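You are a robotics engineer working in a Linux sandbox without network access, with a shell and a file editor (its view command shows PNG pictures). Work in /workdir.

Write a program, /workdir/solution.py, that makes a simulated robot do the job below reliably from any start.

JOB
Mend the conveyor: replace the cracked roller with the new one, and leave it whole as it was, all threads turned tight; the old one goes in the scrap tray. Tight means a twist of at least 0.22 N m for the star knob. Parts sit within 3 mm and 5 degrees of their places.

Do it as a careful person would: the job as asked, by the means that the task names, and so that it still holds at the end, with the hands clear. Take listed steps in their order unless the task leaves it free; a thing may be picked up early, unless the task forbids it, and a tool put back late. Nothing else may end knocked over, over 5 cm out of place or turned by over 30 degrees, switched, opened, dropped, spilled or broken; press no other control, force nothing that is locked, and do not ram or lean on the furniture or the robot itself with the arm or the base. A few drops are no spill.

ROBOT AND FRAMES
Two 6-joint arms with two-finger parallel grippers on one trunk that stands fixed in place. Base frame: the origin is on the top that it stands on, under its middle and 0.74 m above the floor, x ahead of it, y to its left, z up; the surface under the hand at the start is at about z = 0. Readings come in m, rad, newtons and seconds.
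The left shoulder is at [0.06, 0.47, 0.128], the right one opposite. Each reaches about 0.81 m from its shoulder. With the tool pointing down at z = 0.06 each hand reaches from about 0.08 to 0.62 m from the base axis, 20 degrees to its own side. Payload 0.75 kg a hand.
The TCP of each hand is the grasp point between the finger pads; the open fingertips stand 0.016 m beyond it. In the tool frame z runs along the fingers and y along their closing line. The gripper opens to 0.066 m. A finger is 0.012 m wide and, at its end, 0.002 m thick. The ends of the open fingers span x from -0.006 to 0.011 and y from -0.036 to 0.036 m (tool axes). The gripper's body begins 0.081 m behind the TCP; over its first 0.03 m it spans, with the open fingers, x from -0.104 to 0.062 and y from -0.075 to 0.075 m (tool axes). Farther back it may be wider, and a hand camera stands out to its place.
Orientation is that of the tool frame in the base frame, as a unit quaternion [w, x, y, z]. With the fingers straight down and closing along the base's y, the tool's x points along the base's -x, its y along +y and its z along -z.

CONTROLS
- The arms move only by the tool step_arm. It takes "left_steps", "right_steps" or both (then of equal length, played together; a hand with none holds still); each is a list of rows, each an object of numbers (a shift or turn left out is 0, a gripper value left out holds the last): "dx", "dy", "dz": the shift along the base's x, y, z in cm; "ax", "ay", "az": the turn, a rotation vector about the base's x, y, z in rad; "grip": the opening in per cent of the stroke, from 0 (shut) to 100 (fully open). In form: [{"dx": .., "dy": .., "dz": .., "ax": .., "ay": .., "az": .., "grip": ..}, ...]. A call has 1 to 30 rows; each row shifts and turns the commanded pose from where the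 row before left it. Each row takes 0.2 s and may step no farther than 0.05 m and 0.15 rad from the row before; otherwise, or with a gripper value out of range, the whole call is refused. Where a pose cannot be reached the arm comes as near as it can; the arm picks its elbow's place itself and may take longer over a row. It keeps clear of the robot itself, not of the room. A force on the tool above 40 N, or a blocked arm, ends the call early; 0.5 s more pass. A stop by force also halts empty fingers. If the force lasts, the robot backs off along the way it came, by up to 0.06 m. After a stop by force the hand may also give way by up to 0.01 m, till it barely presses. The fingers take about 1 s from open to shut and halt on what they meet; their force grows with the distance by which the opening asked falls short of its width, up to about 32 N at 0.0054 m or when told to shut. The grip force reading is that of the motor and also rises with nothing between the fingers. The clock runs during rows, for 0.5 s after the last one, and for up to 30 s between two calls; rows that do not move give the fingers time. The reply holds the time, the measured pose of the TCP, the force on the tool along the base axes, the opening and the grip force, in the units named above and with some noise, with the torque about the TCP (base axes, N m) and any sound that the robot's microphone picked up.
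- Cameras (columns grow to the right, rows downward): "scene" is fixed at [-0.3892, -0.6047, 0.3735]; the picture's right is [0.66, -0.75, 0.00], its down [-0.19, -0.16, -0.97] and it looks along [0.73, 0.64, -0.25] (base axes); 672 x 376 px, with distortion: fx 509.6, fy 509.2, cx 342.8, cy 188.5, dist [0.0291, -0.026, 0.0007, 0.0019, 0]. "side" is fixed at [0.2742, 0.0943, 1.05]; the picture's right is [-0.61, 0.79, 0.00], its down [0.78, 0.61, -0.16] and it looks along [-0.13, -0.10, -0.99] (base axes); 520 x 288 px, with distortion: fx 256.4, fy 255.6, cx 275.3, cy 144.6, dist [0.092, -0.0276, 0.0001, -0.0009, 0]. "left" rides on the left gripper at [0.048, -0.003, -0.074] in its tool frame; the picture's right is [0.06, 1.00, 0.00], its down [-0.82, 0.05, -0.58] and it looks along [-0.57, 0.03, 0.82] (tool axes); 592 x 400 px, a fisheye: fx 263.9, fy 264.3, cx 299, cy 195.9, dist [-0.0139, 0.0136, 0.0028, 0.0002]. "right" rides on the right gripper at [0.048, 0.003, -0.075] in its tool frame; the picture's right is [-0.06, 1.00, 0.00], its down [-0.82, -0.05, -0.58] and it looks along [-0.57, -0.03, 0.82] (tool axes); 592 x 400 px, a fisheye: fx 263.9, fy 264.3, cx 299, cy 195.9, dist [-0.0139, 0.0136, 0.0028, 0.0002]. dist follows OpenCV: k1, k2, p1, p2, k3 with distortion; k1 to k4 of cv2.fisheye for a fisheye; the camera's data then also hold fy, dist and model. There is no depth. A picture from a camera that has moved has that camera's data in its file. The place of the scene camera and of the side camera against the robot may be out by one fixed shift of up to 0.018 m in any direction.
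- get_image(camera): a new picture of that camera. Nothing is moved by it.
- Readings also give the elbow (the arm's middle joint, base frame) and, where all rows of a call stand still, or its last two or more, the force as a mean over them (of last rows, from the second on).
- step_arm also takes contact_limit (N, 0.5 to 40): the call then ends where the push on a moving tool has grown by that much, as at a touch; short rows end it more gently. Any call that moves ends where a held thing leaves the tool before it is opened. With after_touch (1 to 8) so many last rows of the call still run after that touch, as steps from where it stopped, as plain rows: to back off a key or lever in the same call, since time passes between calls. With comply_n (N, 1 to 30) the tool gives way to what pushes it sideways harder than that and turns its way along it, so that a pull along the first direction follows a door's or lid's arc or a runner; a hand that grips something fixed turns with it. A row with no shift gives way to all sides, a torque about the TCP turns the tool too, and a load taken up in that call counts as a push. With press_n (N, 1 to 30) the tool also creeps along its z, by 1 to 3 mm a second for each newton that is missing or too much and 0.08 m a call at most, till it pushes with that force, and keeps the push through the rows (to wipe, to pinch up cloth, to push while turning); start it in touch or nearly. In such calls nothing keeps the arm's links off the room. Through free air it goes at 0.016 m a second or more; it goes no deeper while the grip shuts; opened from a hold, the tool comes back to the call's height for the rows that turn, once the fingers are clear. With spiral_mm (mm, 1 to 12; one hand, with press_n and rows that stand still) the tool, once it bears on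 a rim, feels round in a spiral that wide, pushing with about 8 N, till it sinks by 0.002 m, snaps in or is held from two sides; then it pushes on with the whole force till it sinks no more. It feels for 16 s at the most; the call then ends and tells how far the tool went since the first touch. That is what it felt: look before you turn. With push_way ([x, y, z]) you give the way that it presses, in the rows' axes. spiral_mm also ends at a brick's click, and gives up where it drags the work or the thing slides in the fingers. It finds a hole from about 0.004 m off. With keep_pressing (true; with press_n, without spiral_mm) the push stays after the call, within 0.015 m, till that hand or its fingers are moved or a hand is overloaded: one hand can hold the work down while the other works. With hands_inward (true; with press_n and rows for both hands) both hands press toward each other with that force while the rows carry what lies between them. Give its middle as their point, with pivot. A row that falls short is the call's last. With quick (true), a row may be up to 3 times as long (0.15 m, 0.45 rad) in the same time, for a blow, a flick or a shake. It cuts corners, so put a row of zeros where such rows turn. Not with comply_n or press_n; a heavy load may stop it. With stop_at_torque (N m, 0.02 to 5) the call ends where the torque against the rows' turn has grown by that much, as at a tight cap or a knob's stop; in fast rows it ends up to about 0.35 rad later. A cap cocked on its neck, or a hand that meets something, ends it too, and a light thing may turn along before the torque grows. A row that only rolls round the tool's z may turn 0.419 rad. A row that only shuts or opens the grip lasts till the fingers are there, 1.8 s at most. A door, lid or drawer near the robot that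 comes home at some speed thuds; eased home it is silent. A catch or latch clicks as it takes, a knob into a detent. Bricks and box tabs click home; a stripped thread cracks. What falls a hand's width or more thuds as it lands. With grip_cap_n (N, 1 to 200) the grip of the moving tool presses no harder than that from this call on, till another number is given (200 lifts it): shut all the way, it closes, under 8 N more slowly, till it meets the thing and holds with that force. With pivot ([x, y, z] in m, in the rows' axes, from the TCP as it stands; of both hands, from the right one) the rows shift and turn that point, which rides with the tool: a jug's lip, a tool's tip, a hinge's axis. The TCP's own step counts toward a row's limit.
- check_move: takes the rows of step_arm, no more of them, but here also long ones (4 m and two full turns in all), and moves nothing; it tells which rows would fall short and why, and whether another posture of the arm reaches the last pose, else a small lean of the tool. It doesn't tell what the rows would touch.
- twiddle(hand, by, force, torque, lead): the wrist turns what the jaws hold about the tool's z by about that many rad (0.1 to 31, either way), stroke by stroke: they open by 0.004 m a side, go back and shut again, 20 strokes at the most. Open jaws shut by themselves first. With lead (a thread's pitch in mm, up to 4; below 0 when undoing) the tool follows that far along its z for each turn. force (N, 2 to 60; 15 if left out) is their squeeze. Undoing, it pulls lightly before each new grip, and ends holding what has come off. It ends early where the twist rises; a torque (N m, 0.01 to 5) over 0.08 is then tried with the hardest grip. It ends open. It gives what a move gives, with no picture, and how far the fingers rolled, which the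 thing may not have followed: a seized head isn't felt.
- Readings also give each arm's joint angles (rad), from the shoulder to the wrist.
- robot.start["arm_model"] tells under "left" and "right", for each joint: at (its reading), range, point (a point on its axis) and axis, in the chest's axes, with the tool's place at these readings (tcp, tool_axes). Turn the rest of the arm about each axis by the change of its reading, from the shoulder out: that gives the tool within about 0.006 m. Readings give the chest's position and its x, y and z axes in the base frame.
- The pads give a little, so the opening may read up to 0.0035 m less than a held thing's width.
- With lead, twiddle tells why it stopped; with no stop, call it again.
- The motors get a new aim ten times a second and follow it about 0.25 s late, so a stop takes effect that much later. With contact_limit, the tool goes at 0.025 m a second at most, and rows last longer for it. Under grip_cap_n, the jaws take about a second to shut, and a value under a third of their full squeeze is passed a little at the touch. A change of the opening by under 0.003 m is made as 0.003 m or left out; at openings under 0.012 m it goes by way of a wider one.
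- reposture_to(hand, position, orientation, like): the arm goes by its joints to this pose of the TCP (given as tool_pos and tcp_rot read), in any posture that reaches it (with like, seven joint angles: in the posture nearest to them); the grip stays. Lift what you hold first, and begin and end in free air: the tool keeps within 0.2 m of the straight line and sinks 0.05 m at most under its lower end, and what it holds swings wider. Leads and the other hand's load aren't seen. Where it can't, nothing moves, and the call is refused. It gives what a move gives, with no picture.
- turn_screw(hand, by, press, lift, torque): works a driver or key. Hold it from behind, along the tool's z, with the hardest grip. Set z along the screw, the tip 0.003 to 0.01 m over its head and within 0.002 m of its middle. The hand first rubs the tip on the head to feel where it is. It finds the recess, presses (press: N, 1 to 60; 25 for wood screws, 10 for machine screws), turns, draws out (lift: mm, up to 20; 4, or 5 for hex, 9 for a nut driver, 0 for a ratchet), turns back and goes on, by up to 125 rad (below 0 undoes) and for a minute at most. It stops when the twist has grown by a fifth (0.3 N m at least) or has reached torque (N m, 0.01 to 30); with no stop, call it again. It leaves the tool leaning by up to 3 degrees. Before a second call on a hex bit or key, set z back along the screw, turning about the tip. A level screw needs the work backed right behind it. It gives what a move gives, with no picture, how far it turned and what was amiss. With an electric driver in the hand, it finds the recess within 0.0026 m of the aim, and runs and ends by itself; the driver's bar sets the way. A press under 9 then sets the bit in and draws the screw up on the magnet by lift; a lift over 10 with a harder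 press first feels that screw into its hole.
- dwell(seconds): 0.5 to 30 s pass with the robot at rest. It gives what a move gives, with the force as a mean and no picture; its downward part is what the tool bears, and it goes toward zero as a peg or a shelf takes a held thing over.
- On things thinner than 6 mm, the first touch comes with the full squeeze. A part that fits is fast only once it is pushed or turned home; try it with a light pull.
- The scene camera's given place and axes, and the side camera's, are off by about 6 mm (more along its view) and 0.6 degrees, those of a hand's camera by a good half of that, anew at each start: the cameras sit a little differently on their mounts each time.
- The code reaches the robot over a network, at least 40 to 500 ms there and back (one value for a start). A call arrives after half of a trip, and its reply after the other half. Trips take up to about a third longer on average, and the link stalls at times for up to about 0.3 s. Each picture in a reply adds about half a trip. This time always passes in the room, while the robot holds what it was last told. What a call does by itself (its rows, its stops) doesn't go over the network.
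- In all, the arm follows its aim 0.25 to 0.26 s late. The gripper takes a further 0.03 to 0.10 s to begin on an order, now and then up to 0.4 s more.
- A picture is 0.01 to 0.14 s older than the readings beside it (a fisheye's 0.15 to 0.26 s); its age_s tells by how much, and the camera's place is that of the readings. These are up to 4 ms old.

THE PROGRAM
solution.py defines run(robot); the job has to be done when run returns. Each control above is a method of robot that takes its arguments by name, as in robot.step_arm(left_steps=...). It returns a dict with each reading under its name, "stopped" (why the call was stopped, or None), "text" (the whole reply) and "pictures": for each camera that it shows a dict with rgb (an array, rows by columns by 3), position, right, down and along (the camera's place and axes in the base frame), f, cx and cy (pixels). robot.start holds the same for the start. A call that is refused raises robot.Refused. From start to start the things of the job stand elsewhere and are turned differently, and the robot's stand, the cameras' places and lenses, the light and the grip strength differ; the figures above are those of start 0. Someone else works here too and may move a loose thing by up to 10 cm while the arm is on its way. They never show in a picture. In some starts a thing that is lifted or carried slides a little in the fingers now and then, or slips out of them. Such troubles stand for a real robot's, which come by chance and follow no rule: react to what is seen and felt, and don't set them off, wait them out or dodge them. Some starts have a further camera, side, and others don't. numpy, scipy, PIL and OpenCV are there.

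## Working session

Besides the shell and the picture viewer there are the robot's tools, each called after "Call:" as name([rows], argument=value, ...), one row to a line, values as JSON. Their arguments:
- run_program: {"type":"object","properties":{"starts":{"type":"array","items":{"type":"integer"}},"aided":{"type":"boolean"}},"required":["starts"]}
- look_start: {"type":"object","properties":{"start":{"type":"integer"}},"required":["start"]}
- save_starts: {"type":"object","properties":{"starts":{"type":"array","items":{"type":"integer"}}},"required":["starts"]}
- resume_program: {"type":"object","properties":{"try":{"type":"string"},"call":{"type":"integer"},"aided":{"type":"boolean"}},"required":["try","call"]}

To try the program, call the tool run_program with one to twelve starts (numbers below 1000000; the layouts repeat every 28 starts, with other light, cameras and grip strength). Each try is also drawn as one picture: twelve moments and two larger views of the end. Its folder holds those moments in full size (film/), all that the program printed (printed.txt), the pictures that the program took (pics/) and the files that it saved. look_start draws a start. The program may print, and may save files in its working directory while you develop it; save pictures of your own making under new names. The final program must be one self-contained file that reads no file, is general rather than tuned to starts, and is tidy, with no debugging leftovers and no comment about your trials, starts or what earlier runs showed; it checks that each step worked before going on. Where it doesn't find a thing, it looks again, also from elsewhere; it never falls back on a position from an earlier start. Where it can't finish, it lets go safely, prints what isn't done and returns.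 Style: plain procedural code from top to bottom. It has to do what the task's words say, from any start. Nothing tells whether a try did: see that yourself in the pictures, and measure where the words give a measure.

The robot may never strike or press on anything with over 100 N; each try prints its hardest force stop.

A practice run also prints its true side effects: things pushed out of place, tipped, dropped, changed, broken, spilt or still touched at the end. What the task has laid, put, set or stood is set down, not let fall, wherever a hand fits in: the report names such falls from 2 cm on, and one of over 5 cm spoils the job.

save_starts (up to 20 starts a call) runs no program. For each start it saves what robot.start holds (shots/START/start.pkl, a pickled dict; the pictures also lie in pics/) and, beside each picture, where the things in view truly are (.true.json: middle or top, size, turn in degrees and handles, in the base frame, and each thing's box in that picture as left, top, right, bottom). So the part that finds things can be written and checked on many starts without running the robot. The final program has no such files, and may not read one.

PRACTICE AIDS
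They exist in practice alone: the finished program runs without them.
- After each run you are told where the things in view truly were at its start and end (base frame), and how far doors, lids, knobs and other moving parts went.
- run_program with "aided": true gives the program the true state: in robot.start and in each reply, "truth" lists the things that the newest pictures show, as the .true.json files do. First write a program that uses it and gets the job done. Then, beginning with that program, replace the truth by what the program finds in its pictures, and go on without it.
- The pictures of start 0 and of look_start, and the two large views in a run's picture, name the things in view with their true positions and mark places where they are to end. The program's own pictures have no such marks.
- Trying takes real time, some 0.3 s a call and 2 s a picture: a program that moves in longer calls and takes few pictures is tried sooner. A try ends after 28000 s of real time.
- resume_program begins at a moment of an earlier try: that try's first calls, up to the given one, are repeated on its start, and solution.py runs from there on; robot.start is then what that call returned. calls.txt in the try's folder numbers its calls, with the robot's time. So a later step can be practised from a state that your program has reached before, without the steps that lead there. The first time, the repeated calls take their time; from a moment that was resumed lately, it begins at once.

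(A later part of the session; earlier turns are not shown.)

```bash
cd /workdir && sed -n 500,712p src/p4.py; cat src/x8.py
```

```text
        add_thing(f'{end} guide', 'guide', job.conveyor @ guide_seat(side))
    rollers, pics = [add_thing('roller', 'roller', job.conveyor @ roller_seat(y)) for y in SLOTS], []
    for arm, (more, best, T) in zip(job.arms.values(), views):
        take_error(arm, best, T)
        note('error', arm.name, mm(arm.shift), deg(arm.tilt), mm(job.conveyor[:3, 3]), deg(heading(job.conveyor)))  # DEV
        pics += [aligned(arm, dict(pic, frame=corrected(arm, pic['read']) @ arm.mount)) for pic in more]
    job.bare = np.any([seen & ~coloured for coloured, seen in map(coloured_cells, pics)], 0)
    for x, y in VIEWPOINTS[1:]:
        if cracked_slot(pics) is None:
            pics += look_round(job.active, x, y)
    if cracked_slot(pics) is None:
        raise Trouble('no roller is seen to be cracked')
    return rollers[cracked_slot(pics)], pics


# ---------------------------------------------------------------- taking and laying

def holds(arm, thing):
    return thing.gaps[0] < arm.gap < thing.gaps[1]


def check_hold(arm):
    thing = held_thing()
    if thing and not holds(arm, thing):
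        thing.state, thing.pose = 'lost', pose(arm) @ thing.in_hand
        raise Trouble(f'the {thing.name} has left the fingers')


def measure_held(arm, pic, thing):
    """Sees how the thing lies in the fingers."""
    T, best = inv(arm.mount) @ thing.in_hand, (None, 0, 0)
    middle, others = put(inv(arm.mount), [.003, 0, .01]), moved(inv(pic['frame']), obstacles(thing))
    if thing.kind == 'guide':
        T = slid_to_hole(pic, T)
    for reaches in ((8, 4, 2, 2), (24, 12, 6, 3, 2)):
        spread = np.array(thing.shifts) * (reaches[0] / 8) ** .5
        best = max(best, fit(pic, T, thing.solids, others, spread, middle, reaches), key=lambda f: f[1] * f[2])
        if best[2] > .8:
            break
    note('held', thing.name, best[1], round(best[2], 2), mm(apart(thing.in_hand, arm.mount @ (T if best[0] is None else best[0]))[:3]), deg(apart(thing.in_hand, arm.mount @ (T if best[0] is None else best[0]))[3:]), pic.get('hole', ''), 'is', mm((arm.mount @ (T if best[0] is None else best[0]))[:3, 3]))  # DEV
    if best[1] >= 15 and best[2] > .35:
        T = arm.mount @ best[0]
        # A knob's turn about its own axis does not matter.
        thing.in_hand = T @ level([0, 0, 0], heading(inv(T) @ thing.in_hand) * (thing.kind == 'knob'))


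def plan_hold(arm, thing):
    """Chooses how to hold the thing where it lies; gives the tool's pose."""
    ways = [(S, H, a + b + .1 * sum(length(apart(thing.pose @ S @ H, T)) < .15 for T in thing.missed))
            for S, a in thing.turns for H, b in thing.holds]
    goal = thing.place if thing.state == 'seated' else thing.seat
    if thing.kind == 'guide' and goal is not None:
        # A guide fits one way round only, so the hold has to suit where it goes as well.
        ways = [(S, H, cost + strain(arm, goal @ H)) for S, H, cost in ways]
    S, H, _ = ways[choose(arm, [(thing.pose @ S @ H, cost) for S, H, cost in ways], thing.opening, thing)]
    thing.in_hand = inv(H)
    return thing.pose @ S @ H


def draw_clear(arm, guide):
    """Slides a guide to where the fingers get round it, with their shut tips pressed on its flat leg."""
    def merit(shift):
        way = [frame(s * shift) @ guide.pose for s in (.3, .6, 1)]
        room = room_for([way[-1] @ H for H, _ in guide.holds], hand_points(guide.opening), obstacles(guide)).max()
        return min(room, .015) + 4 * min(room_for(way, surface_points(guide), obstacles(guide)).min(), .002) \
            - .05 * length(shift)

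    shift = max([d * turn([0, 0, a])[0] for d in (.03, .05, .08, .11) for a in np.arange(24) * np.pi / 12], key=merit)
    jaws(arm, 0)
    flat = guide.pose @ ENDWISE[guide.kind == 'fallen guide']
    touches = [flat @ frame([x, -.017, .004], turn([lean, 0, 0])) @ down([0, 0, .017], a)
               for x in (-.05, -.015, .015, .05) for lean in (0, .2, .35) for a in np.arange(4) * np.pi / 2]
    costs = 20 * np.maximum(.003 - room_for([frame(shift) @ T for T in touches], hand_points(0), obstacles(guide)), 0) \
        + [.1 * length(T[:2, 3] - guide.pose[:2, 3]) + .02 * length(T[:2, 2]) for T in touches]
    T = touches[choose(arm, list(zip(touches, costs)), 0, guide)]
    travel(arm, raised(T, .07))
    settle(arm, raised(T, .01), .002)
    lower(arm, T, .004)
    rows = rows_to(arm, arm.aim + joints_for(arm, frame(shift + .01 * unit(shift)) @ pose(arm)) - arm.q, .005)
    play(arm, [row(np.zeros(6))] * 3 + rows, press_n=6, push_way=[0, 0, -1])
    note('drawn', mm(shift), mm(pose(arm)[:3, 3] - T[:3, 3]), arm.force)  # DEV
    guide.pose = frame(apart(T, pose(arm))[:3] * [1, 1, 0]) @ guide.pose
    lift(arm, .06)


def reach_over(arm, thing):
    """Brings the hand, opened for the thing, just over it and sees exactly where it is now."""
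    for _ in range(6):
        use(arm)
        if thing.state == 'lost':
            search(arm, thing)
        elif thing.state == 'seated':
            jaws(arm, thing.opening)
            travel(arm, backed(plan_hold(arm, thing), .045))
            located_picture(arm)
            return
        elif thing.kind == 'leaning guide':
            jaws(arm, thing.opening)
            travel(arm, backed(plan_hold(arm, thing), .07))
            locate_hand(arm, picture(arm), least=100)
            return
        else:
            jaws(arm, OPEN)
            travel(arm, backed(plan_hold(arm, thing), .085))
            if not look_at(arm, thing):
                continue
            T = plan_hold(arm, thing)
            if thing.colour == BLUE and room_for([T], hand_points(thing.opening), obstacles(thing))[0] < -.002:
                draw_clear(arm, thing)
                continue
            jaws(arm, thing.opening)
            travel(arm, backed(T, .045))
            if look_at(arm, thing):
                return
    raise Trouble(f'the {thing.name} is not seen clearly')


def close_round(arm, thing, T):
    """Brings the open fingers down round the thing, to this pose, and grips it."""
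    if length(apart(pose(arm), T)[:3]) > .015:
        settle(arm, backed(T, .027), .0015, 3)
        move(arm, T, .008, free=.003, contact_limit=25)
    settle(arm, T, .0013, 3, free=.006)
    settle(arm, T, .004, 2, free=.006)
    if length(apart(pose(arm), T)[:3]) > .005:
        raise Trouble(f'the fingers do not get round the {thing.name}')
    # The jaws centre the thing and square it; what is left of the miss stays in the hold.
    x, _, z, _, pitch, _ = apart(np.eye(4), inv(pose(arm)) @ T)
    jaws(arm, max(0, thing.gaps[0] - .004))
    if not holds(arm, thing):
        raise Trouble(f'the {thing.name} is not in the fingers')
    return frame([x, 0, z], turn([0, pitch, 0]))


def lift(arm, height):
    move(arm, raised(pose(arm), height), .008, free=.003)
    check_hold(arm)


def grasp(arm, thing):
    """Takes a thing from its seat or from wherever it lies. A hold that fails is shunned the next time."""
    reach_over(arm, thing)
    T = plan_hold(arm, thing)
    thing.missed.append(T)
    if thing.state == 'loose':
        thing.state = 'lost'
    thing.in_hand = close_round(arm, thing, T) @ thing.in_hand
    note('grasped', thing.name, mm(arm.gap), job.reply[arm.name + '_grasp_force'])  # DEV
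    thing.state, thing.missed = 'held', []
    lift(arm, thing.clear)
    if thing.kind in RIGHTING:
        vars(thing).update(RIGHTING[thing.kind])
        lay_aside(arm, thing)
        raise Trouble(f'the {thing.name} had to be righted first')


def lower(arm, T, beyond):
    """Steps down to a pose, and that far beyond it, until the load bears. Gives the height left above the pose."""
    aim, unloaded = pose(arm)[2, 3] - T[2, 3], np.inf
    while True:
        aim -= .004
        stopped = move(arm, raised(T, aim), .005, free=.0022)
        check_hold(arm)
        left, unloaded = pose(arm)[2, 3] - T[2, 3], min(unloaded, arm.force[2])
        note('  lower', mm(aim), mm(apart(T, pose(arm))[:3]), arm.force)  # DEV
        if stopped or aim < -beyond or left - aim > .007 or (left - aim > .002 and arm.force[2] > unloaded + 6):
            return left


def let_go(arm, thing, state, at):
    thing.state, thing.pose = state, at
    play(arm, relax_rows(arm) + [grip_row(thing.opening)])
    move(arm, backed(pose(arm), .045), .012, free=.006)


def aim_load(arm, thing, target):
    """The pose to give the held thing at a target, among those that come to the same."""
    ways = [(target @ S @ inv(thing.in_hand), cost) for S, cost in thing.turns]
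    return target @ thing.turns[choose(arm, ways, thing.opening, thing)][0]


def set_down(arm, thing, target):
    """Lowers the held thing until it rests, and lets go. Keeps it and tells so if it comes to rest too high."""
    T = target @ inv(thing.in_hand)
    move(arm, raised(T, .016), .008, free=.006, contact_limit=20)
    left = lower(arm, T, .02)
    note('laid', thing.name, mm(left))  # DEV
    if left > (.03 if thing.kind in RIGHTING else .012):
        lift(arm, .03)
        return False
    at = pose(arm) @ thing.in_hand
    at = level(np.r_[at[:2, 3], target[2, 3]], heading(at))
    let_go(arm, thing, 'lost' if thing.kind in RIGHTING else 'loose', at)
    return True


def choose_place(arm, thing, reserved):
    """Finds a bare place on the table for a part, easy to reach and with room round it; tells whether there is one."""
    solids = obstacles(thing) + moved(job.conveyor, LEAFLET) + [s for t in reserved for s in moved(t.place, t.solids)]
    local, reach = put(inv(job.conveyor), FLOOR)[..., :2], length(GRID - arm.shoulder[:2])
    free = job.bare & (abs(local) < BENCH - [.03, .05]).all(-1) & (abs(local) > [.085, .125]).any(-1)
    for height in (.003, ROLLER_RADIUS):
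        free &= clearance(FLOOR + [0, 0, height], solids) > .001
    free = cv2.distanceTransform(free.astype(np.uint8), cv2.DIST_L2, 5) * CELL
    cells = np.argwhere((free > .01) & (reach > .2) & (reach < .55))
    at = FLOOR[tuple(cells.T)]
    above = np.min([clearance(at + [0, 0, z], solids) - r for z, r in ((.12, .04), (.17, .09), (.27, .09))], 0)
    cost = .02 * length(at - thing.seat[:3, 3]) + .2 * np.maximum(abs(reach[tuple(cells.T)] - .38) - .12, 0) \
        + .15 * np.maximum(.18 - clearance(at + [0, 0, .2], ROBOT[:2]), 0)
    best = -1, 0, None
    for yaw in np.radians([0, 30, -30, 60, -60, 90, -90]) if thing.colour == BLUE else (0,):
        start = level([0, 0, thing.rest], heading(thing.seat) + yaw)
        offsets = np.unique(np.round(put(start, footprint(thing))[:, :2] / CELL).astype(int), axis=0)
# fault injection: a knob is let go at a random moment of its way between its seat and its place
def drop_on_way(arm,thing,T,rs):
    sync(arm);way=plan_way(arm,T);marks=[pose(arm)]+way
    cost=np.array([length(apart(a,b)[:3])/.025+length(apart(a,b)[3:])/.13+3 for a,b in zip(marks,marks[1:])])
    cost[0]*=.5;i=rs.choice(len(way),p=cost/cost.sum())
    for F in way[:i]: move(arm,F,.025)
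    rows=rows_to(arm,joints_for(arm,way[i])+arm.sag,.025);k=rs.randint(len(rows))
    rows=rows[:k+2];rows[k]=dict(rows[k],**grip_row(arm.gap+.006))
    play(arm,rows);sync(arm)
    thing.state,thing.pose='lost',pose(arm)@thing.in_hand
    note('INJECT drop',thing.name,'leg',i,'of',len(way),mm(put(inv(job.conveyor),thing.pose[:3,3])))
    raise Trouble('injected')
_done=[];SEED=0
def cycle(k):
    def step(t):
        arm=job.fitter
        if k not in _done:
            rs=np.random.RandomState(int(abs(job.conveyor[:2,3].sum())*1e6)%100000+k+SEED)
            if t.state=='seated':
                unscrew(arm,t);_done.append(k)
                drop_on_way(arm,t,raised(aim_load(arm,t,t.place),.055)@inv(t.in_hand),rs)
            grasp(arm,t);_done.append(k)
            drop_on_way(arm,t,along_guide(arm,put(t.seat,[0,0,KNOB_GRIP+.045])),rs)
        if t.state=='lost': search(arm,t)
        note('FOUND',t.name,t.kind,t.state,mm(put(inv(job.conveyor),t.pose[:3,3])),[(x['centre'],x['tilt']) for x in job.robot.truth if x['name']=='star knob'])
        if t.state=='seated': return
        grasp(arm,t);lay_aside(arm,t);note('RECOVERED',t.name)
    return step
def persist(step, thing):
    for attempt in range(8):
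        try:
            if attempt: free_hand(job.active)
            return step(thing)
        except Trouble as trouble:
            note('TROUBLE', trouble)
            if attempt == 7 or 'not found' in str(trouble): raise
def run(robot):
    set_up(robot)
    job.conveyor, job.things, job.active = None, [], job.arms['right']
    s=plan_job();bad=[]
    for k in range(4):
        if len(_kept)>70: break
        t=s[k%2][1]
        if t.name in bad: continue
        try: persist(cycle(k),t)
        except Trouble as e:
            note('NOT RECOVERED',t.name,e,[(mm(put(inv(job.conveyor),x['centre'])),x['tilt']) for x in job.robot.truth if x['name']=='star knob']);bad.append(t.name);free_hand(job.active)
    park(job.active)
```

```bash
cd /workdir && ls runs | grep 038; for s in 0 4 9; do echo == $s; grep -nE "INJECT|FOUND|RECOVERED|TROUBLE|choose|grasped|laid|place " runs/038_start$s/o.txt | cut -c1-170 | awk 'NR>8' | head -60; done
```

```text
038_start0
038_start1
038_start12
038_start2
038_start4
038_start5
038_start6
038_start9
== 0
77:73 148.4 FOUND near knob fallen knob loose [-164.4, -42.9, 0.0] [([0.302, -0.021, 0.075], 0), ([0.067, -0.067, 0.014], 82)]
78:73 148.4 choose 15 of 22 cost 0.042 room 14.7 stretch 310.1 lean [11.1, 25.1]
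81:78 173.1 choose 15 of 22 cost 0.034 room 14.7 stretch 312.2 lean [11.1, 25.1]
84:83 177.9 choose 15 of 22 cost 0.034 room 14.7 stretch 314.9 lean [12.2, 24.6]
88:89 186.6 grasped near knob 20.0 31.5
89:90 188.2 choose 8 of 48 cost 0.147 room 17.6 stretch 272.1 lean [19.5, 19.4]
96:100 200.6 laid near knob 4.0
97:102 203.7 TROUBLE the near knob had to be righted first
98:104 206.7 choose 4 of 9 cost 0.01 room 100.6 stretch 378.2 lean [0.0, 0.0]
111:107 214.0 FOUND near knob fallen knob loose [-289.3, -182.6, 0.0] [([0.302, -0.021, 0.075], 0), ([-0.061, -0.205, 0.014], 82)]
112:107 214.0 choose 2 of 22 cost 0.004 room 26.7 stretch 353.3 lean [-19.0, -19.9]
115:110 226.9 choose 2 of 22 cost 0.0 room 26.0 stretch 355.9 lean [-18.5, -20.3]
118:115 230.9 choose 2 of 22 cost 0.0 room 22.1 stretch 358.7 lean [-18.1, -20.6]
122:118 235.7 grasped near knob 30.8 32.1
123:119 237.3 choose 6 of 48 cost 0.006 room 74.2 stretch 268.7 lean [32.5, 32.4]
131:130 252.1 laid near knob -0.0
132:132 255.3 TROUBLE the near knob had to be righted first
133:134 258.2 choose 4 of 9 cost 0.005 room 90.9 stretch 386.6 lean [0.0, 0.0]
153:138 262.8 choose 4 of 9 cost 0.008 room 63.3 stretch 387.0 lean [0.0, 0.0]
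163:141 280.2 FOUND near knob knob loose [-285.3, -185.6, 0.0] [([0.302, -0.021, 0.075], 0), ([-0.055, -0.205, 0.021], 0)]
164:141 280.2 choose 2 of 5 cost 0.002 room 80.6 stretch 307.7 lean [0.0, 0.0]
167:144 288.1 choose 2 of 5 cost 0.0 room 80.6 stretch 308.6 lean [0.0, 0.0]
170:148 291.6 choose 2 of 5 cost 0.0 room 80.0 stretch 308.6 lean [0.0, 0.0]
174:151 295.9 grasped near knob 30.1 30.1
175:152 297.5 choose 2 of 5 cost 0.001 room 72.8 stretch 314.4 lean [-0.0, -0.2]
183:162 308.4 laid near knob -0.5
184:164 311.4 RECOVERED near knob
212:205 394.2 choose 3 of 5 cost 0.004 room 53.3 stretch 306.0 lean [0.3, 0.2]
215:209 399.2 INJECT drop far knob leg 1 of 3 [73.9, -211.2, 107.3]
216:209 399.2 TROUBLE injected
217:212 403.5 choose 4 of 9 cost 0.013 room 92.6 stretch 424.5 lean [0.0, 0.0]
231:215 410.2 FOUND far knob upturned knob loose [115.8, -140.7, 0.0] [([0.348, -0.16, 0.021], 180), ([-0.048, -0.198, 0.021], 0)]
232:215 410.2 choose 7 of 10 cost 0.014 room 4.9 stretch 329.1 lean [23.3, 18.8]
236:218 421.2 choose 4 of 10 cost 0.016 room 7.8 stretch 431.2 lean [24.9, -16.7]
239:223 428.8 choose 4 of 10 cost 0.008 room 7.8 stretch 433.7 lean [24.7, -16.9]
243:226 433.8 grasped far knob 19.6 32.0
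244:227 435.4 choose 40 of 48 cost 0.215 room 18.0 stretch 358.9 lean [-0.1, -29.8]
256:241 455.8 laid far knob -14.8
257:243 458.9 TROUBLE the far knob had to be righted first
258:246 462.8 choose 4 of 9 cost 0.007 room 127.7 stretch 371.1 lean [0.0, 0.0]
270:250 468.8 FOUND far knob fallen knob loose [72.5, -325.9, 0.0] [([0.309, -0.35, 0.012], 82), ([-0.048, -0.198, 0.021], 0)]
271:250 468.8 choose 0 of 22 cost 0.013 room 20.0 stretch 265.1 lean [-1.2, 34.7]
274:253 481.5 choose 0 of 22 cost 0.008 room 17.4 stretch 266.8 lean [-0.7, 34.7]
277:259 486.8 choose 0 of 22 cost 0.007 room 18.1 stretch 267.5 lean [-1.0, 34.7]
281:262 491.2 grasped far knob 31.0 32.2
282:263 492.8 choose 19 of 48 cost 0.009 room 23.5 stretch 274.9 lean [28.4, -28.6]
291:275 508.9 laid far knob -3.5
292:277 512.0 TROUBLE the far knob had to be righted first
293:279 514.9 choose 4 of 9 cost 0.005 room 133.5 stretch 381.3 lean [0.0, 0.0]
307:282 519.8 FOUND far knob knob loose [65.2, -324.6, 0.0] [([0.304, -0.352, 0.021], 0), ([-0.048, -0.198, 0.021], 0)]
308:282 519.8 choose 1 of 5 cost 0.001 room 24.5 stretch 303.8 lean [0.0, 0.0]
311:285 530.3 choose 1 of 5 cost 0.001 room 25.4 stretch 302.1 lean [0.0, 0.0]
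314:289 533.8 choose 1 of 5 cost 0.001 room 25.6 stretch 300.7 lean [0.0, 0.0]
318:293 539.0 grasped far knob 30.1 29.8
319:294 540.6 choose 1 of 5 cost 0.001 room 33.7 stretch 307.1 lean [-0.1, -0.0]
327:304 551.5 laid far knob 0.0
328:306 554.4 RECOVERED far knob
329:307 555.4 choose 4 of 5 cost 0.0 room 87.8 stretch 313.4 lean [0.0, 0.0]
333:310 559.4 choose 4 of 5 cost 0.0 room 87.2 stretch 314.7 lean [0.0, 0.0]
336:314 563.6 choose 4 of 5 cost 0.0 room 87.1 stretch 314.6 lean [0.0, 0.0]
== 4
67:64 151.8 FOUND near knob fallen knob loose [-125.8, -103.2, 0.0] [([0.252, -0.021, 0.075], 0), ([0.051, -0.127, 0.012], 82)]
68:64 151.8 choose 14 of 22 cost 0.124 room -1.0 stretch 299.2 lean [22.4, 15.9]
72:67 167.0 choose 20 of 22 cost 0.114 room -0.7 stretch 414.0 lean [11.1, -16.2]
83:74 186.8 choose 4 of 9 cost 0.004 room 67.7 stretch 424.8 lean [0.0, 0.0]
104:78 192.4 choose 4 of 9 cost 0.009 room 38.2 stretch 422.5 lean [0.0, 0.0]
124:81 212.2 choose 14 of 22 cost 0.118 room -0.8 stretch 298.5 lean [22.3, 16.1]
128:85 233.8 choose 20 of 22 cost 0.109 room -0.6 stretch 414.2 lean [11.2, -16.2]
131:91 243.8 choose 20 of 22 cost 0.054 room 3.2 stretch 410.7 lean [12.3, -15.3]
135:98 254.5 grasped near knob 42.6 33.1
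136:99 256.2 choose 8 of 48 cost 0.152 room 7.4 stretch 386.9 lean [13.8, -13.7]
143:109 270.7 laid near knob 3.7
144:111 274.1 TROUBLE the near knob had to be righted first
145:113 277.4 choose 4 of 9 cost 0.004 room 63.1 stretch 403.8 lean [0.0, 0.0]
162:118 288.5 FOUND near knob fallen knob loose [-167.1, -133.0, 0.0] [([0.252, -0.021, 0.075], 0), ([0.013, -0.156, 0.012], 82)]
163:118 288.5 choose 16 of 22 cost 0.036 room 16.0 stretch 332.0 lean [0.0, 0.0]
166:121 303.6 choose 16 of 22 cost 0.033 room 16.0 stretch 333.0 lean [0.0, 0.0]
169:126 308.8 choose 16 of 22 cost 0.033 room 16.0 stretch 332.6 lean [0.0, 0.0]
173:129 314.4 grasped near knob 42.0 32.7
174:130 316.1 choose 8 of 48 cost 0.143 room 20.1 stretch 333.6 lean [0.1, -0.1]
182:141 330.2 laid near knob 0.5
183:143 333.5 TROUBLE the near knob had to be righted first
184:145 336.8 choose 4 of 9 cost 0.003 room 62.7 stretch 403.4 lean [0.0, 0.0]
203:148 340.2 FOUND near knob fallen knob loose [-173.9, -132.3, 0.0] [([0.252, -0.021, 0.075], 0), ([0.007, -0.155, 0.012], 82)]
204:148 340.2 choose 16 of 22 cost 0.036 room 16.0 stretch 333.1 lean [0.0, 0.0]
207:151 356.9 choose 16 of 22 cost 0.033 room 16.0 stretch 334.6 lean [0.0, 0.0]
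210:156 362.4 choose 16 of 22 cost 0.033 room 16.0 stretch 334.2 lean [0.0, 0.0]
214:159 368.1 grasped near knob 42.0 33.0
215:160 369.9 choose 8 of 48 cost 0.148 room 12.9 stretch 332.4 lean [0.1, -0.1]
223:170 383.5 laid near knob 0.2
224:172 386.9 TROUBLE the near knob had to be righted first
225:174 390.2 choose 4 of 9 cost 0.003 room 59.5 stretch 405.3 lean [0.0, 0.0]
248:177 393.6 FOUND near knob fallen knob loose [-175.1, -129.5, 0.0] [([0.252, -0.021, 0.075], 0), ([0.006, -0.153, 0.012], 82)]
249:177 393.6 choose 3 of 22 cost 0.035 room 3.1 stretch 406.1 lean [-19.8, -19.0]
252:182 420.4 choose 5 of 22 cost 0.036 room 13.3 stretch 375.6 lean [-8.2, -7.9]
255:187 426.0 choose 11 of 22 cost 0.037 room 10.1 stretch 356.2 lean [-8.2, -7.9]
259:192 434.2 grasped near knob 19.8 26.7
260:193 435.8 choose 2 of 48 cost 0.152 room 10.6 stretch 333.0 lean [-11.6, -0.0]
268:204 450.9 laid near knob -1.2
269:206 454.6 TROUBLE the near knob had to be righted first
270:208 457.9 choose 4 of 9 cost 0.012 room 63.8 stretch 402.2 lean [0.0, 0.0]
289:211 465.5 FOUND near knob fallen knob loose [-171.1, -134.2, 0.0] [([0.252, -0.021, 0.075], 0), ([0.005, -0.155, 0.012], 82)]
290:211 465.5 choose 10 of 22 cost 0.034 room 15.5 stretch 332.2 lean [-11.4, -0.2]
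294:214 481.1 choose 10 of 22 cost 0.031 room 17.9 stretch 329.5 lean [-11.4, 0.1]
297:219 486.7 choose 10 of 22 cost 0.032 room 17.1 stretch 329.9 lean [-11.4, -0.1]
301:226 498.0 grasped near knob 19.8 26.9
302:227 499.5 choose 2 of 48 cost 0.145 room 16.8 stretch 330.6 lean [-11.4, -0.0]
310:237 512.3 laid near knob 0.7
311:239 516.2 TROUBLE the near knob had to be righted first
312:241 519.5 choose 4 of 9 cost 0.001 room 62.0 stretch 400.1 lean [0.0, 0.0]
331:244 522.0 FOUND near knob fallen knob loose [-173.1, -131.0, 0.0] [([0.252, -0.021, 0.075], 0), ([0.004, -0.152, 0.012], 82)]
332:244 522.0 choose 10 of 22 cost 0.034 room 15.5 stretch 332.8 lean [-11.4, 0.0]
336:247 537.1 choose 10 of 22 cost 0.03 room 21.4 stretch 331.2 lean [-11.4, 0.4]
339:252 542.7 choose 10 of 22 cost 0.03 room 20.9 stretch 331.0 lean [-11.4, 0.4]
343:255 549.1 grasped near knob 19.6 33.2
344:256 550.9 choose 2 of 48 cost 0.147 room 14.5 stretch 329.8 lean [-11.2, -0.0]
351:265 562.7 laid near knob 1.5
352:267 566.2 TROUBLE the near knob had to be righted first
353:269 569.5 choose 4 of 9 cost 0.001 room 63.0 stretch 398.4 lean [0.0, 0.0]
372:272 571.9 FOUND near knob fallen knob loose [-171.9, -132.9, 0.0] [([0.252, -0.021, 0.075], 0), ([0.005, -0.154, 0.012], 82)]
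373:272 571.9 choose 10 of 22 cost 0.034 room 15.5 stretch 331.8 lean [-11.4, -0.1]
== 9
75:72 145.8 choose 4 of 9 cost 0.008 room 89.7 stretch 558.8 lean [0.0, 0.0]
83:75 163.2 FOUND near knob fallen knob loose [-230.2, 64.7, 0.0] [([0.402, -0.071, 0.075], 0), ([0.107, -0.005, 0.014], 82)]
84:75 163.2 choose 8 of 22 cost 0.037 room 15.2 stretch 454.3 lean [-26.0, 8.7]
87:79 172.4 choose 8 of 22 cost 0.033 room 15.2 stretch 453.6 lean [-25.8, 9.5]
90:84 176.4 choose 8 of 22 cost 0.033 room 15.2 stretch 454.3 lean [-25.8, 9.4]
94:90 184.4 grasped near knob 30.4 33.7
95:91 185.8 choose 8 of 48 cost 0.154 room 15.3 stretch 435.6 lean [18.8, 19.9]
104:102 202.3 laid near knob 4.6
105:104 205.5 TROUBLE the near knob had to be righted first
106:106 208.4 choose 4 of 9 cost 0.004 room 108.6 stretch 560.2 lean [0.0, 0.0]
121:109 211.6 FOUND near knob fallen knob loose [-138.4, 90.9, 0.0] [([0.402, -0.071, 0.075], 0), ([0.192, 0.018, 0.014], 82)]
122:109 211.6 choose 8 of 22 cost 0.038 room 13.5 stretch 438.6 lean [19.2, 19.6]
126:112 225.5 choose 12 of 22 cost 0.032 room 18.1 stretch 472.3 lean [7.9, 8.2]
129:117 230.1 choose 12 of 22 cost 0.031 room 18.1 stretch 471.6 lean [7.8, 8.3]
133:120 235.7 grasped near knob 19.4 33.4
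134:121 237.5 choose 8 of 48 cost 0.152 room 6.4 stretch 469.3 lean [7.7, 8.1]
142:132 249.5 laid near knob 1.3
143:134 252.6 TROUBLE the near knob had to be righted first
144:136 255.5 choose 4 of 9 cost 0.003 room 109.2 stretch 563.2 lean [0.0, 0.0]
158:139 258.5 FOUND near knob fallen knob loose [-144.2, 91.4, 0.0] [([0.402, -0.071, 0.075], 0), ([0.187, 0.019, 0.014], 82)]
159:139 258.5 choose 8 of 22 cost 0.037 room 15.2 stretch 438.2 lean [18.4, 20.4]
163:142 270.7 choose 8 of 22 cost 0.03 room 20.0 stretch 441.8 lean [18.4, 20.4]
166:147 274.8 choose 8 of 22 cost 0.031 room 19.3 stretch 439.8 lean [18.1, 20.7]
170:150 279.8 grasped near knob 30.4 33.1
171:151 281.6 choose 8 of 48 cost 0.147 room 13.9 stretch 443.1 lean [18.8, 19.9]
179:162 293.9 laid near knob 1.2
180:164 297.0 TROUBLE the near knob had to be righted first
181:166 299.9 choose 4 of 9 cost 0.005 room 108.1 stretch 566.8 lean [0.0, 0.0]
197:169 303.1 FOUND near knob fallen knob loose [-137.1, 95.5, 0.0] [([0.402, -0.071, 0.075], 0), ([0.192, 0.021, 0.014], 82)]
198:169 303.1 choose 8 of 22 cost 0.039 room 11.5 stretch 444.0 lean [18.7, 20.1]
202:172 316.9 choose 12 of 22 cost 0.031 room 20.2 stretch 475.3 lean [7.8, 8.3]
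205:177 321.7 choose 12 of 22 cost 0.03 room 20.2 stretch 474.8 lean [7.7, 8.4]
209:181 328.4 grasped near knob 20.0 32.9
210:182 330.0 choose 8 of 48 cost 0.149 room 10.5 stretch 471.2 lean [7.7, 8.1]
218:192 341.2 laid near knob 2.4
219:194 344.3 TROUBLE the near knob had to be righted first
220:196 347.3 choose 4 of 9 cost 0.003 room 108.9 stretch 565.1 lean [0.0, 0.0]
234:199 350.3 FOUND near knob fallen knob loose [-141.2, 94.5, 0.0] [([0.402, -0.071, 0.075], 0), ([0.188, 0.021, 0.014], 82)]
235:199 350.3 choose 8 of 22 cost 0.037 room 15.2 stretch 442.8 lean [18.6, 20.2]
239:202 363.0 choose 8 of 22 cost 0.03 room 19.8 stretch 444.6 lean [18.7, 20.1]
242:207 367.1 choose 8 of 22 cost 0.03 room 19.4 stretch 442.8 lean [18.3, 20.5]
246:214 376.1 grasped near knob 30.4 32.9
247:215 377.7 choose 8 of 48 cost 0.146 room 15.4 stretch 443.0 lean [18.9, 19.9]
255:226 389.5 laid near knob 2.2
256:228 392.6 TROUBLE the near knob had to be righted first
257:230 395.9 choose 4 of 9 cost 0.013 room 108.1 stretch 567.5 lean [0.0, 0.0]
274:234 400.1 FOUND near knob fallen knob loose [-135.4, 96.4, 0.0] [([0.402, -0.071, 0.075], 0), ([0.193, 0.022, 0.014], 82)]
275:234 400.1 choose 12 of 22 cost 0.039 room 10.8 stretch 476.1 lean [7.9, 8.2]
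279:237 414.8 choose 12 of 22 cost 0.03 room 19.4 stretch 476.4 lean [7.9, 8.2]
282:242 418.7 choose 12 of 22 cost 0.03 room 19.4 stretch 475.6 lean [7.8, 8.3]
286:246 425.8 grasped near knob 19.6 32.7
287:247 427.1 choose 8 of 48 cost 0.148 room 12.0 stretch 468.6 lean [7.8, 8.2]
295:258 439.2 laid near knob 2.9
296:260 442.4 TROUBLE the near knob had to be righted first
297:262 445.3 choose 4 of 9 cost 0.003 room 109.1 stretch 563.4 lean [0.0, 0.0]
313:265 448.3 FOUND near knob fallen knob loose [-140.3, 93.1, 0.0] [([0.402, -0.071, 0.075], 0), ([0.189, 0.019, 0.014], 82)]
314:265 448.3 choose 8 of 22 cost 0.037 room 14.8 stretch 442.0 lean [18.9, 20.0]
318:269 462.9 choose 8 of 22 cost 0.031 room 18.9 stretch 444.3 lean [19.0, 19.8]
321:274 467.0 choose 8 of 22 cost 0.031 room 18.4 stretch 442.0 lean [18.5, 20.3]
325:281 476.6 grasped near knob 30.6 32.9
```

```bash
cd /workdir && cat src/p1.py | sed -n 1,213p
```

```text
"""Mend the conveyor: knobs and guides off, the rollers swapped, guides and knobs on again.

Things are modelled as boxes and rods. They are found by their colour in the hand cameras and then
measured by fitting the model's outline. Fitting the conveyor also tells where the hand truly is.
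Lengths are in m, angles in rad; poses are 4 x 4 matrices.
"""
from types import SimpleNamespace

import cv2
import numpy as np
from scipy.spatial.transform import Rotation

cv2.setNumThreads(1)


# ---------------------------------------------------------------- poses and solids

def turn(v):
    return cv2.Rodrigues(np.array(v, float))[0]


def turn_of(R):
    return Rotation.from_matrix(R).as_rotvec()


def frame(p=(0, 0, 0), R=np.eye(3)):
    T = np.eye(4)
    T[:3, :3], T[:3, 3] = R, p
    return T


def level(p, yaw=0.):
    return frame(p, turn([0, 0, yaw]))


def down(p, yaw=0.):
    """A tool pose with the fingers straight down."""
    return level(p, yaw) @ np.diag([-1., 1, -1, 1])


def raised(T, dz):
    return frame([0, 0, dz]) @ T


def turned(v, pivot):
    R = turn(v)
    return frame(pivot - R @ pivot, R)


def inv(T):
    return frame(-T[:3, :3].T @ T[:3, 3], T[:3, :3].T)


def put(T, P):
    return np.asarray(P) @ T[:3, :3].T + T[:3, 3]


def apart(A, B):
    """The shift and the turn that lead from pose A to pose B."""
    return np.r_[B[:3, 3] - A[:3, 3], turn_of(B[:3, :3] @ A[:3, :3].T)]


def between(A, B, share):
    d = apart(A, B) * share
    return frame(A[:3, 3] + d[:3], turn(d[3:]) @ A[:3, :3])


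def heading(T):
    return np.arctan2(T[1, 0], T[0, 0])


def length(v):
    return np.linalg.norm(v, axis=-1)


def unit(v):
    return v / np.maximum(length(v), 1e-12)[..., None]


def ramp(x, zero, one):
    return np.clip((x - zero) / (one - zero), 0, 1)


NONE, GREY, BLUE, WARM, RED, DARK, YELLOW, BROWN = range(8)


def box(low, high, colour=GREY):
    low, high = np.array(low, float), np.array(high, float)
    return 'box', frame((low + high) / 2), abs(high - low) / 2, colour


def rod(a, b, radius, colour=GREY):
    a, b = np.array(a, float), np.array(b, float)
    R = Rotation.align_vectors([unit(b - a)], [[0, 0, 1]])[0].as_matrix()
    return 'rod', frame((a + b) / 2, R), np.array([radius, radius, length(b - a) / 2]), colour


def moved(T, solids):
    return [(kind, T @ F, half, colour) for kind, F, half, colour in solids]


def clearance(P, solids):
    """The distance of each point from the nearest solid, below zero inside one."""
    nearest = np.ones(P.shape[:-1])
    for kind, F, half, _ in solids:
        p = abs(put(inv(F), P))
        if kind == 'box':
            d = p - half
        else:
            d = np.stack([length(p[..., :2]), p[..., 2]], -1) - half[1:]
        nearest = np.minimum(nearest, length(np.maximum(d, 0)) + np.minimum(d.max(-1), 0))
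    return nearest


def cast(solids, rays):
    """The depth and the colour that each ray from the origin meets first."""
    depth, met = np.full(len(rays), np.inf), np.full(len(rays), NONE)
    for kind, F, half, colour in solids:
        o, d = inv(F)[:3, 3], rays @ F[:3, :3]
        d = np.where(abs(d) < 1e-9, 1e-9, d)
        a, b = (-half - o) / d, (half - o) / d
        near, far = np.minimum(a, b), np.maximum(a, b)
        if kind == 'box':
            enter, leave = near.max(1), far.min(1)
        else:
            a, b = d[:, 0] ** 2 + d[:, 1] ** 2, d[:, :2] @ o[:2]
            square = b * b - a * (o[:2] @ o[:2] - half[0] ** 2)
            root = np.sqrt(np.maximum(square, 0))
            enter = np.where(square > 0, np.maximum((-b - root) / a, near[:, 2]), np.inf)
            leave = np.minimum((-b + root) / a, far[:, 2])
        hit = (enter < leave) & (enter > 0) & (enter < depth)
        depth[hit], met[hit] = enter[hit], colour
    return depth, met


def outline(solids, pitch):
    """Points, directions and colours along the solids' edges, as seen from the origin."""
    points, ways, shades = [], [], []
    for kind, F, half, colour in solids:
        p, t, lines = [], [], []
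        if kind == 'box':
            lines = [(np.roll([0, a, b], axis) * half, axis) for axis in range(3) for a in (-1, 1) for b in (-1, 1)]
        else:
            o = inv(F)[:3, 3]
            if length(o[:2]) > 1.02 * half[0]:
                sides = np.arctan2(o[1], o[0]) + np.array([-1, 1]) * np.arccos(half[0] / length(o[:2]))
                lines = [(np.array([np.cos(a), np.sin(a), 0]) * half, 2) for a in sides]
            a = np.linspace(0, 2 * np.pi, max(8, int(2 * np.pi * half[0] / pitch)), endpoint=False)
            for end in (-1, 1):
                p.append(np.column_stack([np.cos(a), np.sin(a), end + 0 * a]) * half)
                t.append(np.column_stack([-np.sin(a), np.cos(a), 0 * a]))
        for middle, axis in lines:
            n, way = max(1, int(2 * half[axis] / pitch)), np.eye(3)[axis]
            p.append(middle + ((np.arange(n)[:, None] + .5) / n * 2 - 1) * half[axis] * way)
            t.append(np.tile(way, (n, 1)))
        points.append(put(F, np.vstack(p)))
        ways.append(np.vstack(t) @ F[:3, :3].T)
        shades.append(np.full(len(points[-1]), colour))
    return np.vstack(points), np.vstack(ways), np.concatenate(shades)


# ---------------------------------------------------------------- the parts

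# The conveyor's frame: origin on the table under its middle, the rollers along x.
WALL_TOP, FLANGE_TOP, AXLE_HEIGHT, STUD_TOP = .050, .054, .046, .066
STUD_X, UPRIGHT_X = .072, .057
SLOTS = (-.09, -.03, .03, .09)
ROLLER_RADIUS, KNOB_HEIGHT = .016, .042
THREAD_PITCH, KNOB_TWIST = .001, .34

FRAME = [box([s * .055, -.125, 0], [s * .085, .125, WALL_TOP]) for s in (-1, 1)] \
    + [rod([s * STUD_X, 0, WALL_TOP], [s * STUD_X, 0, STUD_TOP], .003) for s in (-1, 1)] \
    + [box([-.014, -.152, 0], [.014, .152, .005], NONE)]
# A guide: origin under the middle of its upright, x along it, the flange towards -y. The rods are the stud's hole.
HOLE = np.array([0, -.015, .004])
GUIDE = [box([-.125, -.028, 0], [.125, .002, .004], BLUE), box([-.125, -.002, 0], [.125, .002, .026], BLUE),
         rod(HOLE - [0, 0, .001], HOLE, .0035, BLUE), rod(HOLE - [0, 0, .001], HOLE + [0, 0, .00002], .0035)]
# A guide that lies on its upright, in a frame on the table under the upright's edge.
TOPPLED = frame([0, -.026, .002], turn([-np.pi / 2, 0, 0]))
# A roller: origin in its middle, x along it.
ROLLER = [rod([-.0502, 0, 0], [.0502, 0, 0], .0159, WARM), rod([-.064, 0, 0], [.064, 0, 0], .004)]
# A knob: origin under its hub.
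KNOB = [rod([0, 0, 0], [0, 0, .030], .010, DARK), rod([0, 0, .030], [0, 0, KNOB_HEIGHT], .0124, DARK)] \
    + [moved(level([0, 0, 0], a), [rod([.0115, 0, .030], [.0115, 0, KNOB_HEIGHT], .0049, DARK)])[0]
       for a in np.arange(5) * 2 * np.pi / 5]
TRAY_FLOOR = .004
TRAY = [box([-.09, -.05, 0], [.09, .05, TRAY_FLOOR], RED)] \
    + [box([s * .087, -.05, 0], [s * .09, .05, .035], RED) for s in (-1, 1)] \
    + [box([-.09, s * .047, 0], [.09, s * .05, .035], RED) for s in (-1, 1)]
CRADLE = [box([-.04, -.03, 0], [.04, .03, .005], BROWN), box([-.04, -.02, 0], [.04, .02, .011], BROWN)]


def tipped(angle):
    """The pose of a knob that is tipped over this far, in a frame on the table under its middle."""
    height = max(r * np.sin(angle) - h * np.cos(angle) for r, h in ((.01, -.0257), (.0142, .0163)))
    return frame([0, 0, height], turn([0, angle, 0])) @ level([0, 0, -.0257], np.pi)


def guide_seat(side):
    return level([side * UPRIGHT_X, 0, WALL_TOP], side * np.pi / 2)


def knob_seat(side):
    return level([side * STUD_X, 0, FLANGE_TOP])


def roller_seat(y):
    return level([0, y, AXLE_HEIGHT])


WHOLE = FRAME + [s for side in (-1, 1) for s in moved(guide_seat(side), GUIDE) + moved(knob_seat(side), KNOB)] \
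    + [s for y in SLOTS for s in moved(roller_seat(y), ROLLER)]
```

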